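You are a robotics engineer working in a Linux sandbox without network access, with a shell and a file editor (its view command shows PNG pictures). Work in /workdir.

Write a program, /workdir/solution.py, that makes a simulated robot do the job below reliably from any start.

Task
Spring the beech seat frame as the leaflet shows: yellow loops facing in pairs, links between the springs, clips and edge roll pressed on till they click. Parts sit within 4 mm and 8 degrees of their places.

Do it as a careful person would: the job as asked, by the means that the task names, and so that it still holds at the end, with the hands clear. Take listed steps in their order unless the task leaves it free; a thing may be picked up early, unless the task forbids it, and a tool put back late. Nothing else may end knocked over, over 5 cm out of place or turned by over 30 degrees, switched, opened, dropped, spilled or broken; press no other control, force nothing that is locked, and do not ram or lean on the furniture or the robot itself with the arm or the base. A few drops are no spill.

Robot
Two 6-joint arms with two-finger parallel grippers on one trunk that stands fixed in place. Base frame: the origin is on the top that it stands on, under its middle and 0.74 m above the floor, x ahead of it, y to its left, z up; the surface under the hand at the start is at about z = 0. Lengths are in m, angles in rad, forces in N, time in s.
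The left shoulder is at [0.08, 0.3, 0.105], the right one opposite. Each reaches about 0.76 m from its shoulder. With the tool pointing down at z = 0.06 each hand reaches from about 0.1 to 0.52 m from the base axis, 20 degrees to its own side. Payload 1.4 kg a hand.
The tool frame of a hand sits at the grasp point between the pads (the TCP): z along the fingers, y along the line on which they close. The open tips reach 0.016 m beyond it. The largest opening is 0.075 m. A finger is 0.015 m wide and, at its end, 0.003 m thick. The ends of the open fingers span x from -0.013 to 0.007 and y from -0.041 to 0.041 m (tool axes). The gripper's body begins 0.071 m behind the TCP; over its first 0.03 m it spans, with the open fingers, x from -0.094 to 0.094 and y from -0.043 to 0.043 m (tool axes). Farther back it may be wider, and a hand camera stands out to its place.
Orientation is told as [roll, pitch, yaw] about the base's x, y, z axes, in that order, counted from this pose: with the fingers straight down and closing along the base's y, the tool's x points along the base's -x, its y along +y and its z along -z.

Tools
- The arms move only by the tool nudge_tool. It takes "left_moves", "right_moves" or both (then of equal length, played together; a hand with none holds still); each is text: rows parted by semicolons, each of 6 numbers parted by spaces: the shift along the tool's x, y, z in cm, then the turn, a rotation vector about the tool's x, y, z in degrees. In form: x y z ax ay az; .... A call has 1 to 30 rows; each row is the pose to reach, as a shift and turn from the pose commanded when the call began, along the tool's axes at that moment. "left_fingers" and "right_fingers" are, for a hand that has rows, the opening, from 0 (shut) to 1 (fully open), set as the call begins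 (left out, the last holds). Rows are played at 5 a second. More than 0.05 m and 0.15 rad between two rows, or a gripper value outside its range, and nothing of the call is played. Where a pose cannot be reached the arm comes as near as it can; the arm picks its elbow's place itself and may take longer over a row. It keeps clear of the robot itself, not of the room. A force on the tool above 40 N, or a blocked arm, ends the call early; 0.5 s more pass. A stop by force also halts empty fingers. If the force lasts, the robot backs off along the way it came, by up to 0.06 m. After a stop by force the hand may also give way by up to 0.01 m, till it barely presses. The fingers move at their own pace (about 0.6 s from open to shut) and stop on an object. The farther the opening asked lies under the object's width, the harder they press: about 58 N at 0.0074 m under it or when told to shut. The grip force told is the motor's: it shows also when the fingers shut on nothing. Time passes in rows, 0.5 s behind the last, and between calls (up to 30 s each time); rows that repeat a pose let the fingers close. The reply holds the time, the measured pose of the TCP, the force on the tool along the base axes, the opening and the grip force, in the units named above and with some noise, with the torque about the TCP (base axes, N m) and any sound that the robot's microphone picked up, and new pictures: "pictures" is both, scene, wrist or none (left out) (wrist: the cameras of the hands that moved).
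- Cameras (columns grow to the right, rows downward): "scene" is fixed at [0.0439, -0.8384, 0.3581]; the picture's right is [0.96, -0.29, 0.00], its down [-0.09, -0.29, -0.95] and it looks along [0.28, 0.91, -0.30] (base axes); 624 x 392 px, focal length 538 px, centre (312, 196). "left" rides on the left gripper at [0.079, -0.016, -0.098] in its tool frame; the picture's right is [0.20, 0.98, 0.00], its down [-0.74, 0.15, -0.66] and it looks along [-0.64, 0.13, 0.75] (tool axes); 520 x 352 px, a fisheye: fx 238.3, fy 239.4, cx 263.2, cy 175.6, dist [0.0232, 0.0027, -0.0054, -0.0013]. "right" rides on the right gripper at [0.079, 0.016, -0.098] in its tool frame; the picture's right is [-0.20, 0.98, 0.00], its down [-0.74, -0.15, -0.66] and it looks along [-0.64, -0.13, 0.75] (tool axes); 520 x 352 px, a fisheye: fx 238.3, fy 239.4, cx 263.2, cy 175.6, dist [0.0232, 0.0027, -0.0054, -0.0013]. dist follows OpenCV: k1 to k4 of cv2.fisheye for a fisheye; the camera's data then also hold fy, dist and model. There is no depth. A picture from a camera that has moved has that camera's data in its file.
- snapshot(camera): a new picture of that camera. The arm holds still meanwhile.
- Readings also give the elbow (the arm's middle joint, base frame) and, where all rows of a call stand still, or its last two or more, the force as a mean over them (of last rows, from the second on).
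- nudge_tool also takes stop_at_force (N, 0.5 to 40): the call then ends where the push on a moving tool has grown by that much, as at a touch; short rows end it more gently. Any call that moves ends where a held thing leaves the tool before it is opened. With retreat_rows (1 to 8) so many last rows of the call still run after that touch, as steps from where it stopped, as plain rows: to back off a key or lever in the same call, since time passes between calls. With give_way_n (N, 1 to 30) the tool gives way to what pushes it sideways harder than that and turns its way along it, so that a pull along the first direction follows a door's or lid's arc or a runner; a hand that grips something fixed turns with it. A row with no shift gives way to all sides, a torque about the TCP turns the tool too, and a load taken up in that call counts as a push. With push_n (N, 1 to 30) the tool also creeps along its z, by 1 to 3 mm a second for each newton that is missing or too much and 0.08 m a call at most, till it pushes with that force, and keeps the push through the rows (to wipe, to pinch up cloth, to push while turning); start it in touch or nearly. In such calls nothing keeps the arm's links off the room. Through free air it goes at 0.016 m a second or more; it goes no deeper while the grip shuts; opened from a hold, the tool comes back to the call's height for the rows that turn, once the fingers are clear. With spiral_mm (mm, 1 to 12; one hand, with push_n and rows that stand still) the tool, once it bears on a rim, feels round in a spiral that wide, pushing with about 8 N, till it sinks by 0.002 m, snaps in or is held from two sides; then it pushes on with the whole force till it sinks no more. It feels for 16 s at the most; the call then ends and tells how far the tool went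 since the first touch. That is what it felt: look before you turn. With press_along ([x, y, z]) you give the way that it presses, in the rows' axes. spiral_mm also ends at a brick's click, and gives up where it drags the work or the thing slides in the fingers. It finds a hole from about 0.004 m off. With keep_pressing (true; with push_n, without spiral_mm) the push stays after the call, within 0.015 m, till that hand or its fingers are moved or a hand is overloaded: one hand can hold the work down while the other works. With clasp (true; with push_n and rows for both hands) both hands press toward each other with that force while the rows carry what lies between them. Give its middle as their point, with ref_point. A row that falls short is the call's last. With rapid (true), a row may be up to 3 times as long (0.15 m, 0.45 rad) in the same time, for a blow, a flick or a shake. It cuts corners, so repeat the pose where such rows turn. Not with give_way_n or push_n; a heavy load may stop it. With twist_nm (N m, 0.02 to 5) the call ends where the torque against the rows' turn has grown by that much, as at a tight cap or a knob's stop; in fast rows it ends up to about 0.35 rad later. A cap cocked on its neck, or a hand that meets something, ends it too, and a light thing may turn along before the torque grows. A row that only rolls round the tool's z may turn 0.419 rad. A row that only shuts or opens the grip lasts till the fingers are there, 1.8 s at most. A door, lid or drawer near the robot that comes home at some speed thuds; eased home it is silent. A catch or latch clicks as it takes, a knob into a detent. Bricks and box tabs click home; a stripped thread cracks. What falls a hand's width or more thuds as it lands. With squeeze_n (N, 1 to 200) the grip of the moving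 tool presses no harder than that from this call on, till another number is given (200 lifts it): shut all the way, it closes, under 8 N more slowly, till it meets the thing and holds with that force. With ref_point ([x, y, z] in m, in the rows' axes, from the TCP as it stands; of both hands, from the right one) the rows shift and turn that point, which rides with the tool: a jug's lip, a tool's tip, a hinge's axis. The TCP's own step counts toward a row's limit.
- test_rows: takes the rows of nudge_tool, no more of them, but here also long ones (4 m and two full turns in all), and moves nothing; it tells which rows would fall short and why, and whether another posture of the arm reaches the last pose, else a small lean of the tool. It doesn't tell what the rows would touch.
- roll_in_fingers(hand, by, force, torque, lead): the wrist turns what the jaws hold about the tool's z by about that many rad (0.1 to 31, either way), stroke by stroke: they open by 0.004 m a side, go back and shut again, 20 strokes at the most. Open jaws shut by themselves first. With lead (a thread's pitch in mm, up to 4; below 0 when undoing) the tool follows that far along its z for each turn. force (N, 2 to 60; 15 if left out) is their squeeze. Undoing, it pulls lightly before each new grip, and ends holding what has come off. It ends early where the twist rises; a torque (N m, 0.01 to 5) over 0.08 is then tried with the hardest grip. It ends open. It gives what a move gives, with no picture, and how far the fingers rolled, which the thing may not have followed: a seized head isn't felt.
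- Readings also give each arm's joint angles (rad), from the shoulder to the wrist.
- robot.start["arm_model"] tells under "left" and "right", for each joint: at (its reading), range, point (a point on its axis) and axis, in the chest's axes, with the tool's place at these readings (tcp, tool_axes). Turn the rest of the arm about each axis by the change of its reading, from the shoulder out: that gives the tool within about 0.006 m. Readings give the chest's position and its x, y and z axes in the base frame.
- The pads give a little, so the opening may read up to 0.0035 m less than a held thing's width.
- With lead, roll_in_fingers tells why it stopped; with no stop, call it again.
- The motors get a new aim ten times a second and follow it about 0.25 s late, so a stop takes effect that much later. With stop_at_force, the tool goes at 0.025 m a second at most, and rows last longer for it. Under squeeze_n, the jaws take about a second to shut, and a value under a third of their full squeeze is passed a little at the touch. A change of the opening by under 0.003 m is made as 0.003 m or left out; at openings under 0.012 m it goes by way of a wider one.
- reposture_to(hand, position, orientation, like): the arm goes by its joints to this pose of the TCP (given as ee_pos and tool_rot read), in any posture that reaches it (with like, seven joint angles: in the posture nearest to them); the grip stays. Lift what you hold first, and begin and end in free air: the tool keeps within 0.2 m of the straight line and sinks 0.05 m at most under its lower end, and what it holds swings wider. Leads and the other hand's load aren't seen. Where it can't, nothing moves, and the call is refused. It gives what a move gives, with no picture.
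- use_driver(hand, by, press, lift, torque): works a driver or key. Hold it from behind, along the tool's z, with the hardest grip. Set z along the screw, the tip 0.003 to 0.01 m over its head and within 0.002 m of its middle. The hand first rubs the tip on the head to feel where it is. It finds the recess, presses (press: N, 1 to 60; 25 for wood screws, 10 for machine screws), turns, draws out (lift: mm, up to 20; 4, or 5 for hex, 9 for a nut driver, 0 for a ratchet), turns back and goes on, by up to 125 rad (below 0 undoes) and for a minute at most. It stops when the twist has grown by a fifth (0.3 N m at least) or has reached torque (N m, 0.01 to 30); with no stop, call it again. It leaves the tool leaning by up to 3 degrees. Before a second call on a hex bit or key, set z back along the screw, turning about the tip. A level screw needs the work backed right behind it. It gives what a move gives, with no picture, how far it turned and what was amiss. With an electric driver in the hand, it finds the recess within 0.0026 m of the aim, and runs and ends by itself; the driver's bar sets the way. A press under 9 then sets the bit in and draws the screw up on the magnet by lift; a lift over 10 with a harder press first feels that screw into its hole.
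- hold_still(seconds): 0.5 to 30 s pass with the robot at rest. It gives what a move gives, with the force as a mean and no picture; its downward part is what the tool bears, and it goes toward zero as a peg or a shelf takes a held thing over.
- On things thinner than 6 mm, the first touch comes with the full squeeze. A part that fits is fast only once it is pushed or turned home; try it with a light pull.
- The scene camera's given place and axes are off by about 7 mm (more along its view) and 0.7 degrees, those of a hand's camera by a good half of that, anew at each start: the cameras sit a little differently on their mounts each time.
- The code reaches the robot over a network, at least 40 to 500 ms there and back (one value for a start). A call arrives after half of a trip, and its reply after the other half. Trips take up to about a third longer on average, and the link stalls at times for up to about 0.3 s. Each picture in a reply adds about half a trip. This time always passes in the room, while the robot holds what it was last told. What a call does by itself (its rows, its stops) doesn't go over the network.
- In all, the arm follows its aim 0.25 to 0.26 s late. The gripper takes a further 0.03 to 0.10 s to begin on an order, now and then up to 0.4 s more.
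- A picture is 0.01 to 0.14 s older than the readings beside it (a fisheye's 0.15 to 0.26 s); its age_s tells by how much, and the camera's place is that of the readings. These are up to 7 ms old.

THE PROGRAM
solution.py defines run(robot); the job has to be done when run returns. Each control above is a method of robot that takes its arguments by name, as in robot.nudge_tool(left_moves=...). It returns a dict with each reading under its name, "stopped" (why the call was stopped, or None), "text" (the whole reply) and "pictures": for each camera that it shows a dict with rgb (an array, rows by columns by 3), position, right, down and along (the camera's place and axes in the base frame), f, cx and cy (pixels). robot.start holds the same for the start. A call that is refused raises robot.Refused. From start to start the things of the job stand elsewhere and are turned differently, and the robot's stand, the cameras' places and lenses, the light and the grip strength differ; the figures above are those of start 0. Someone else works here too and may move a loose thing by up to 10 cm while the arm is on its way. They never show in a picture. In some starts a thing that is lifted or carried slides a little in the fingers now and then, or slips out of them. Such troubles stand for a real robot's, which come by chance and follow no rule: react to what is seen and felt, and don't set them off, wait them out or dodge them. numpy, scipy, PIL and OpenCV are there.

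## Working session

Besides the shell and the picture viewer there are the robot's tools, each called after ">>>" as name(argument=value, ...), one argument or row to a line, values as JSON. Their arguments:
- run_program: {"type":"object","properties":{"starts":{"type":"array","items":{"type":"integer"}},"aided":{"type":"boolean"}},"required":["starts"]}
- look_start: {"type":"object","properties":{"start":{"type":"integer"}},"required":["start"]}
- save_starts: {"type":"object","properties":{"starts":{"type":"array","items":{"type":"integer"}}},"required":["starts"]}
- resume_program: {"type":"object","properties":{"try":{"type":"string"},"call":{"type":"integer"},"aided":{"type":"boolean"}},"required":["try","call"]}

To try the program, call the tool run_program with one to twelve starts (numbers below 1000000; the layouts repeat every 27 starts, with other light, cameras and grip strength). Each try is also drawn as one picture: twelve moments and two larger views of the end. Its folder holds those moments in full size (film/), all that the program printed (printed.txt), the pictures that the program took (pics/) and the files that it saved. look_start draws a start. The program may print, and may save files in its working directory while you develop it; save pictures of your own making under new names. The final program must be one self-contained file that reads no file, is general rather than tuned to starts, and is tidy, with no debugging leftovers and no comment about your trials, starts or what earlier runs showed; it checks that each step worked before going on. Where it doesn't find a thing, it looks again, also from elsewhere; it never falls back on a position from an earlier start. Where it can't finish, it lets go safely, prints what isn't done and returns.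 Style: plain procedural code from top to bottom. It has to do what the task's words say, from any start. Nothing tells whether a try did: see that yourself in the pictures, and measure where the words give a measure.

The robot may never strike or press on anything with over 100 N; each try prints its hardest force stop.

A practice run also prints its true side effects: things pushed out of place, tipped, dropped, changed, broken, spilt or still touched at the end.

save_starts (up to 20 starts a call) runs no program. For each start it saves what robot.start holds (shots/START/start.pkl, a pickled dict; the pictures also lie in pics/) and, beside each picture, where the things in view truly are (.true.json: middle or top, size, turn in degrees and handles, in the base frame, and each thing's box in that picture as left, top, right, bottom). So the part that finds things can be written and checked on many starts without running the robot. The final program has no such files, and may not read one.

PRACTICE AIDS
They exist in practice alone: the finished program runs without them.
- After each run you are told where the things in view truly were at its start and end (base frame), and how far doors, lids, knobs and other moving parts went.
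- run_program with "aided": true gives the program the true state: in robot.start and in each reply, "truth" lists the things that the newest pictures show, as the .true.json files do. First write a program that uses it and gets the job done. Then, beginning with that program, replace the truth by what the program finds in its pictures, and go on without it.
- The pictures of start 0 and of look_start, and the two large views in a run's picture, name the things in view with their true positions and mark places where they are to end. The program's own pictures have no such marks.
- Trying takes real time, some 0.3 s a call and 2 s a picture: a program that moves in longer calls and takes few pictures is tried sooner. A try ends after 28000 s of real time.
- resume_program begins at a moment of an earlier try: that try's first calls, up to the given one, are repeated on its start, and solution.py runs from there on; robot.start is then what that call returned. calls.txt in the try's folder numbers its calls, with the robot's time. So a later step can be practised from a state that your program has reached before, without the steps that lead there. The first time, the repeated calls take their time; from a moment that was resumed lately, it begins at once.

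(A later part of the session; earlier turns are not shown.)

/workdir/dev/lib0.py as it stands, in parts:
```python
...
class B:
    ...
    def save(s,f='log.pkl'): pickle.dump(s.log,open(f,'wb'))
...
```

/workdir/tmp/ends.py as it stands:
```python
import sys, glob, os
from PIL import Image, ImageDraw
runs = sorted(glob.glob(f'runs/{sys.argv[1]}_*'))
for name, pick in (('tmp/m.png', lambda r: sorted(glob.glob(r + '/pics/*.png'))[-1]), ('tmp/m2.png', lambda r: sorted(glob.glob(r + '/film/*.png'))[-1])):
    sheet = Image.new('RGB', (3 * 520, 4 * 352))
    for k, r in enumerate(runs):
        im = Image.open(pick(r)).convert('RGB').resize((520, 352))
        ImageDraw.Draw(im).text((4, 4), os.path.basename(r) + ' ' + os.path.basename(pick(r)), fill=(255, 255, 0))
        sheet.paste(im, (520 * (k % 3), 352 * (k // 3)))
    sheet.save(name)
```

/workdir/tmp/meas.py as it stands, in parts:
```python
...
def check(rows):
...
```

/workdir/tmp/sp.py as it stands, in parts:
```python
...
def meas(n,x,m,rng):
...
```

```bash
cd /workdir; echo "printed:"; cat runs/063_*/printed.txt; python3 tmp/ends.py 063; cat > tmp/m63.py <<'EOF'
exec(open('tmp/meas.py').read())
check({
261: ((336,138,-91), [(347,229,-91),(346,167,89),(345,108,-92),(345,47,89)], [(346,79,89),(320,138,-91),(372,139,89),(347,199,88)]),
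273: ((344,27,-90), [(353,58,89),(353,-4,-91),(354,118,-90),(354,-66,90)], [(353,89,-90),(328,27,90),(378,26,-90),(353,-34,90)]),
274: ((393,124,-3), [(423,133,-3),(303,138,-3),(364,136,177),(486,130,177)], [(454,131,177),(334,137,177),(391,112,177),(396,158,-2)]),
275: ((396,119,-95), [(399,25,85),(403,87,-94),(413,210,-94),(408,147,85)], [(430,116,-95),(410,179,-95),(381,119,-95),(401,57,85)]),
276: ((315,236,-94), [(333,325,-94),(321,205,-94),(317,143,86),(327,266,86)], [(330,296,85),(318,174,-93),(299,238,86),(349,234,86)]),
277: ((367,252,-93), [(383,345,-94),(374,222,-94),(379,283,86),(370,160,87)], [(381,314,87),(373,191,-95),(353,255,86),(402,251,-93)]),
278: ((308,37,-84), [(314,69,96),(308,130,-84),(321,9,-84),(328,-54,96)], [(293,35,96),(311,101,-84),(324,-22,-84),(342,42,96)]),
279: ((381,-185,93), [(374,-215,-87),(376,-277,93),(371,-155,93),(368,-94,-87)], [(375,-246,92),(369,-124,93),(349,-187,93),(398,-184,93)]),
280: ((384,225,-85), [(386,318,-85),(397,195,-85),(392,256,95),(402,135,95)], [(390,287,-84),(419,228,-85),(398,166,-85),(370,224,94)]),
281: ((320,29,82), [(315,60,83),(323,122,-97),(298,-62,82),(307,-1,-97)], [(301,-30,-98),(334,27,-97),(287,33,-97),(319,92,-98)]),
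282: ((317,186,-80), [(310,280,-80),(331,158,-80),(320,217,101),(343,97,100)], [(301,183,-81),(336,128,-79),(315,248,-81),(349,192,-80)]),
283: ((390,144,-87), [(398,173,93),(394,237,-87),(402,114,-86),(405,51,94)], [(403,82,-87),(396,205,93),(425,146,-86),(375,142,-87)]),
})
EOF
python3 tmp/m63.py; cmp solution.py runs/063_start283/solution.py && echo same file
```

```text
printed:
261 seats [0, 1, 2, 3] [0, 1, 2, 3] spring mm 2.2 deg 1 link mm 3.3 deg 1
273 seats [0, 1, 2, 3] [0, 1, 2, 3] spring mm 2.0 deg 1 link mm 1.5 deg 0
274 seats [0, 1, 2, 3] [0, 1, 2, 3] spring mm 2.5 deg 0 link mm 2.8 deg 1
275 seats [0, 1, 2, 3] [0, 1, 2, 3] spring mm 2.1 deg 1 link mm 1.6 deg 0
276 seats [0, 1, 2, 3] [0, 1, 2, 3] spring mm 3.4 deg 0 link mm 2.7 deg 1
277 seats [0, 1, 2, 3] [0, 1, 2, 3] spring mm 2.5 deg 1 link mm 2.3 deg 2
278 seats [0, 1, 2, 3] [0, 1, 2, 3] spring mm 1.8 deg 0 link mm 1.7 deg 0
279 seats [0, 1, 2, 3] [0, 1, 2, 3] spring mm 2.3 deg 0 link mm 2.5 deg 1
280 seats [0, 1, 2, 3] [0, 1, 2, 3] spring mm 1.8 deg 0 link mm 2.3 deg 1
281 seats [0, 1, 2, 3] [0, 1, 2, 3] spring mm 1.4 deg 1 link mm 1.4 deg 1
282 seats [0, 1, 2, 3] [0, 1, 2, 3] spring mm 1.9 deg 1 link mm 2.1 deg 1
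283 seats [0, 1, 2, 3] [0, 1, 2, 3] spring mm 2.5 deg 1 link mm 1.6 deg 1
same file
```

View /workdir/tmp/m.png

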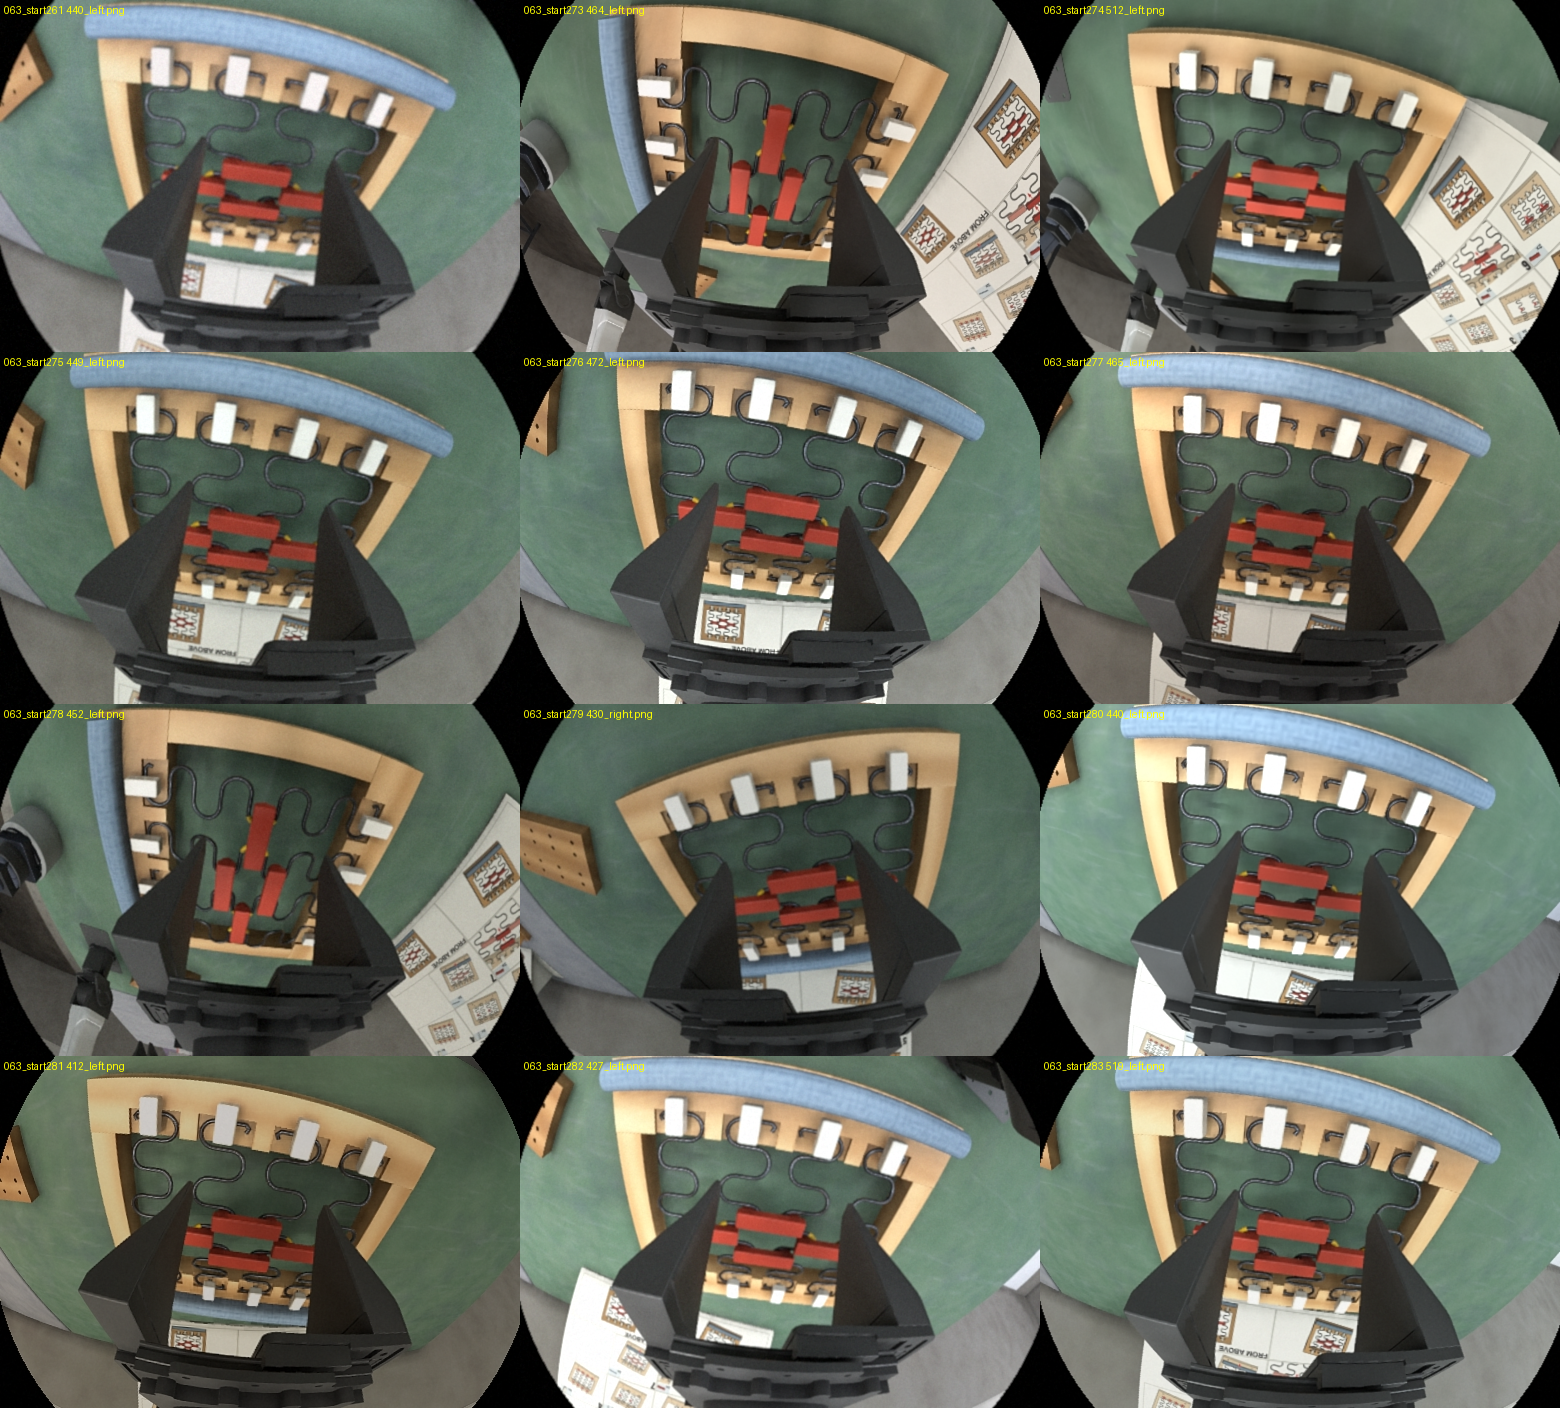

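View /workdir/tmp/m2.png

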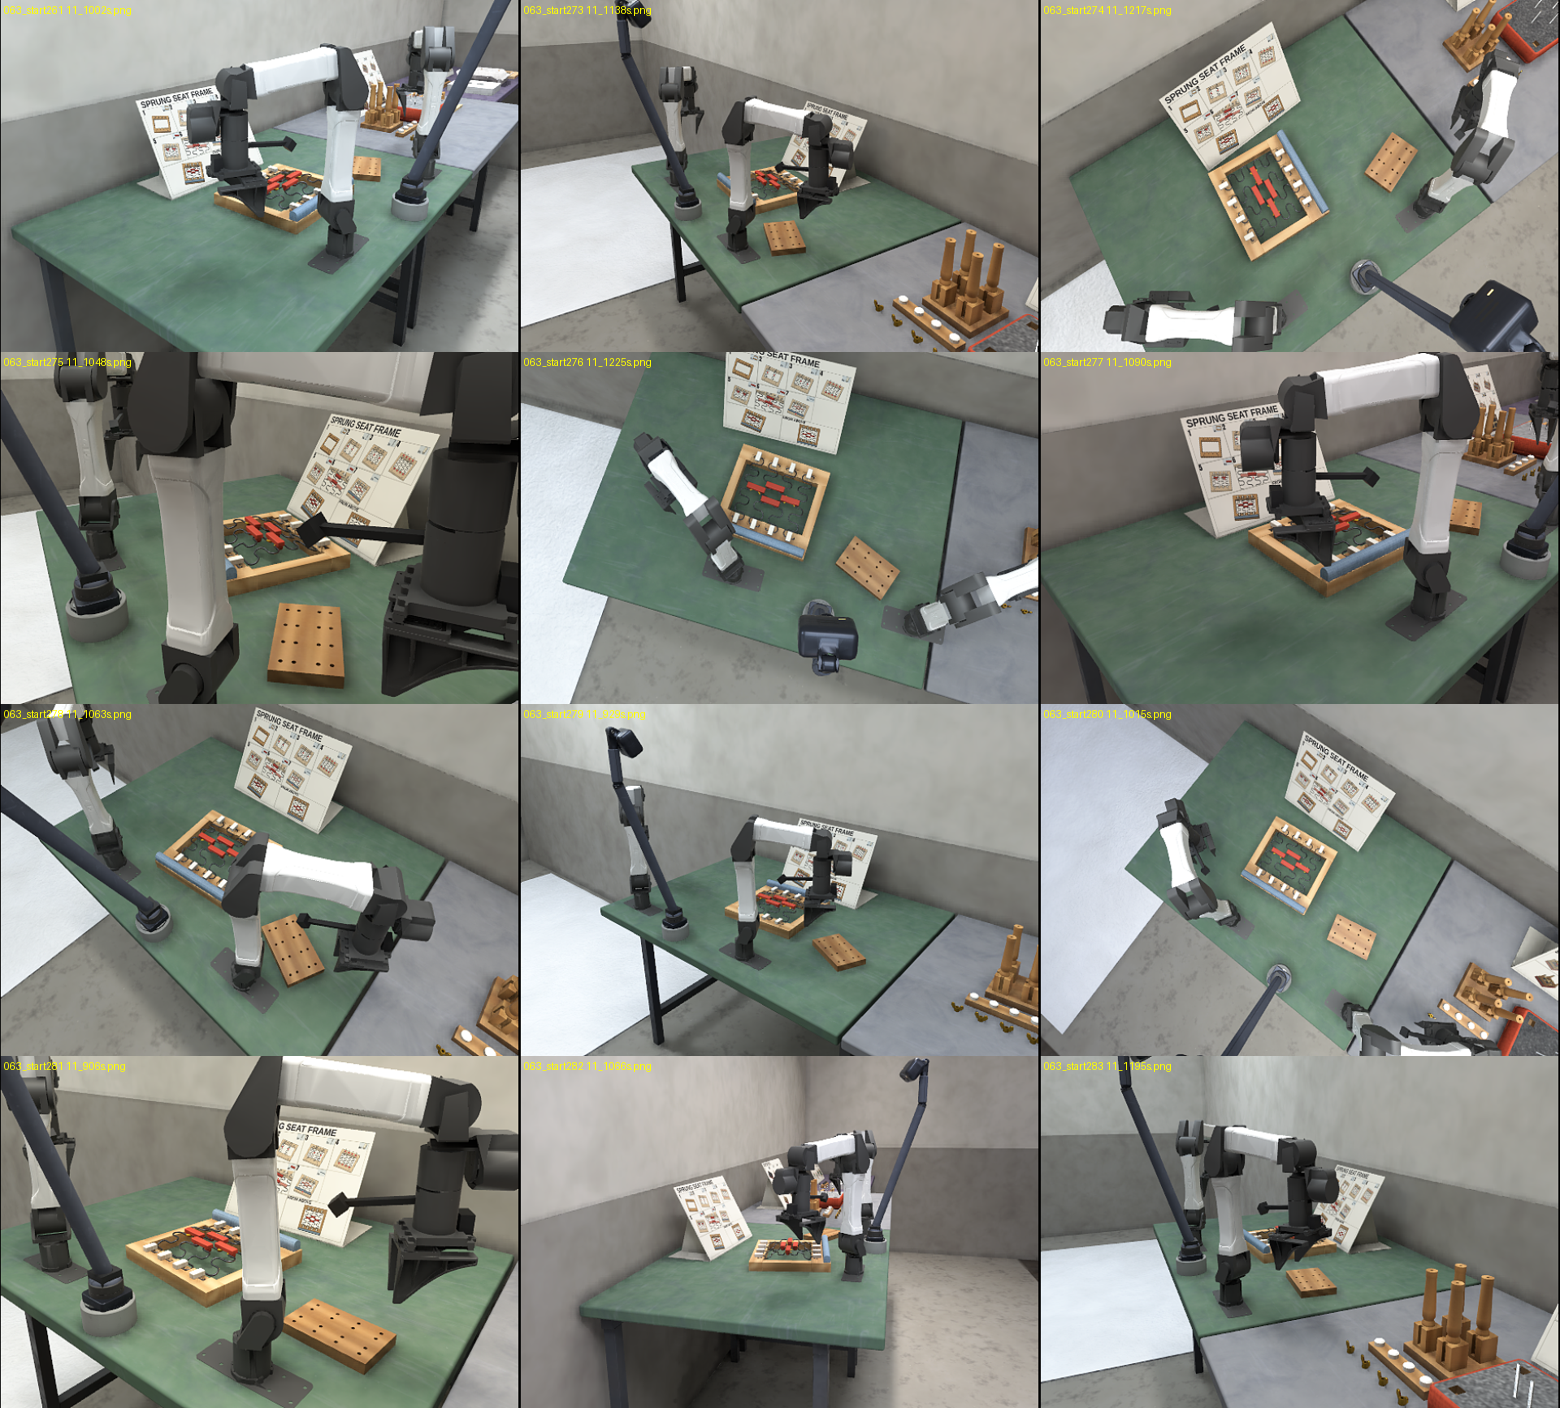

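```bash
cd /workdir && python3 - <<'EOF'
from PIL import Image, ImageDraw
import glob, os
fs=sorted(glob.glob('runs/063_start276/pics/*.png'))
print(len(fs))
sheet=Image.new('RGB',(10*156,11*106))
for k,f in enumerate(fs[:110]):
    im=Image.open(f).convert('RGB').resize((156,106)); ImageDraw.Draw(im).text((2,2),os.path.basename(f)[:5],fill=(255,255,0)); sheet.paste(im,(156*(k%10),106*(k//10)))
sheet.save('tmp/m.png')
EOF
```

```text
102
```

View /workdir/tmp/m.png

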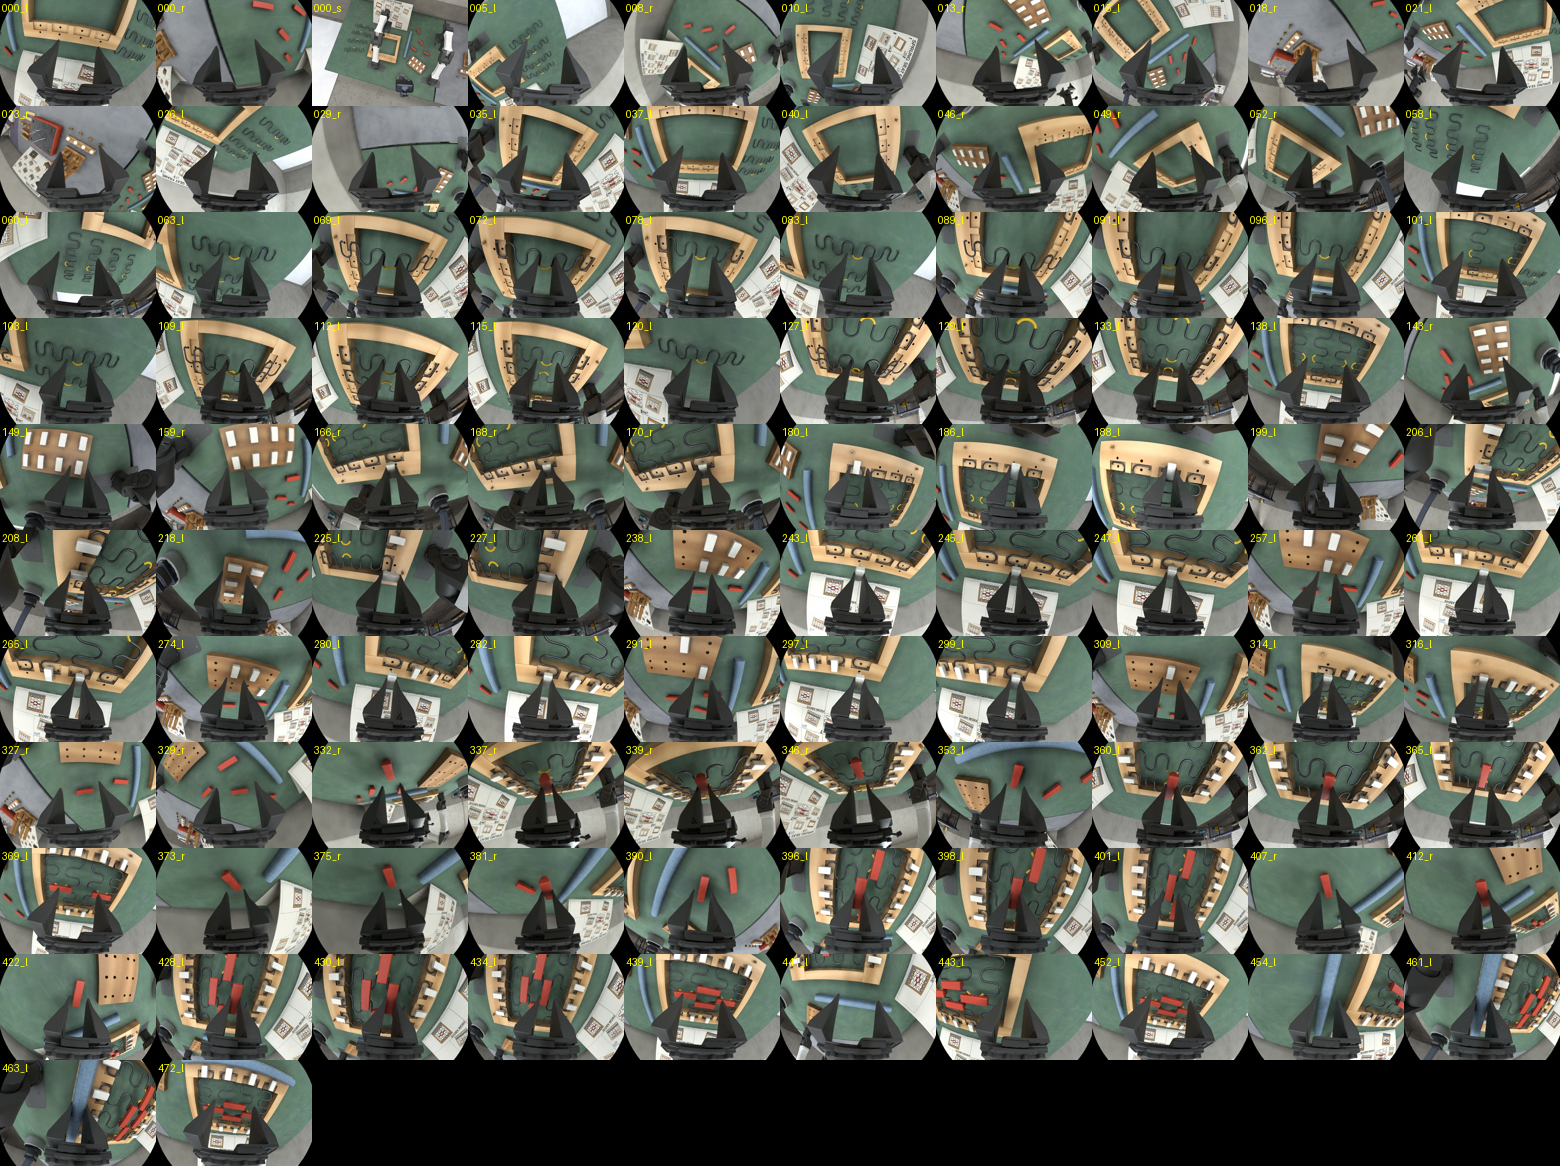

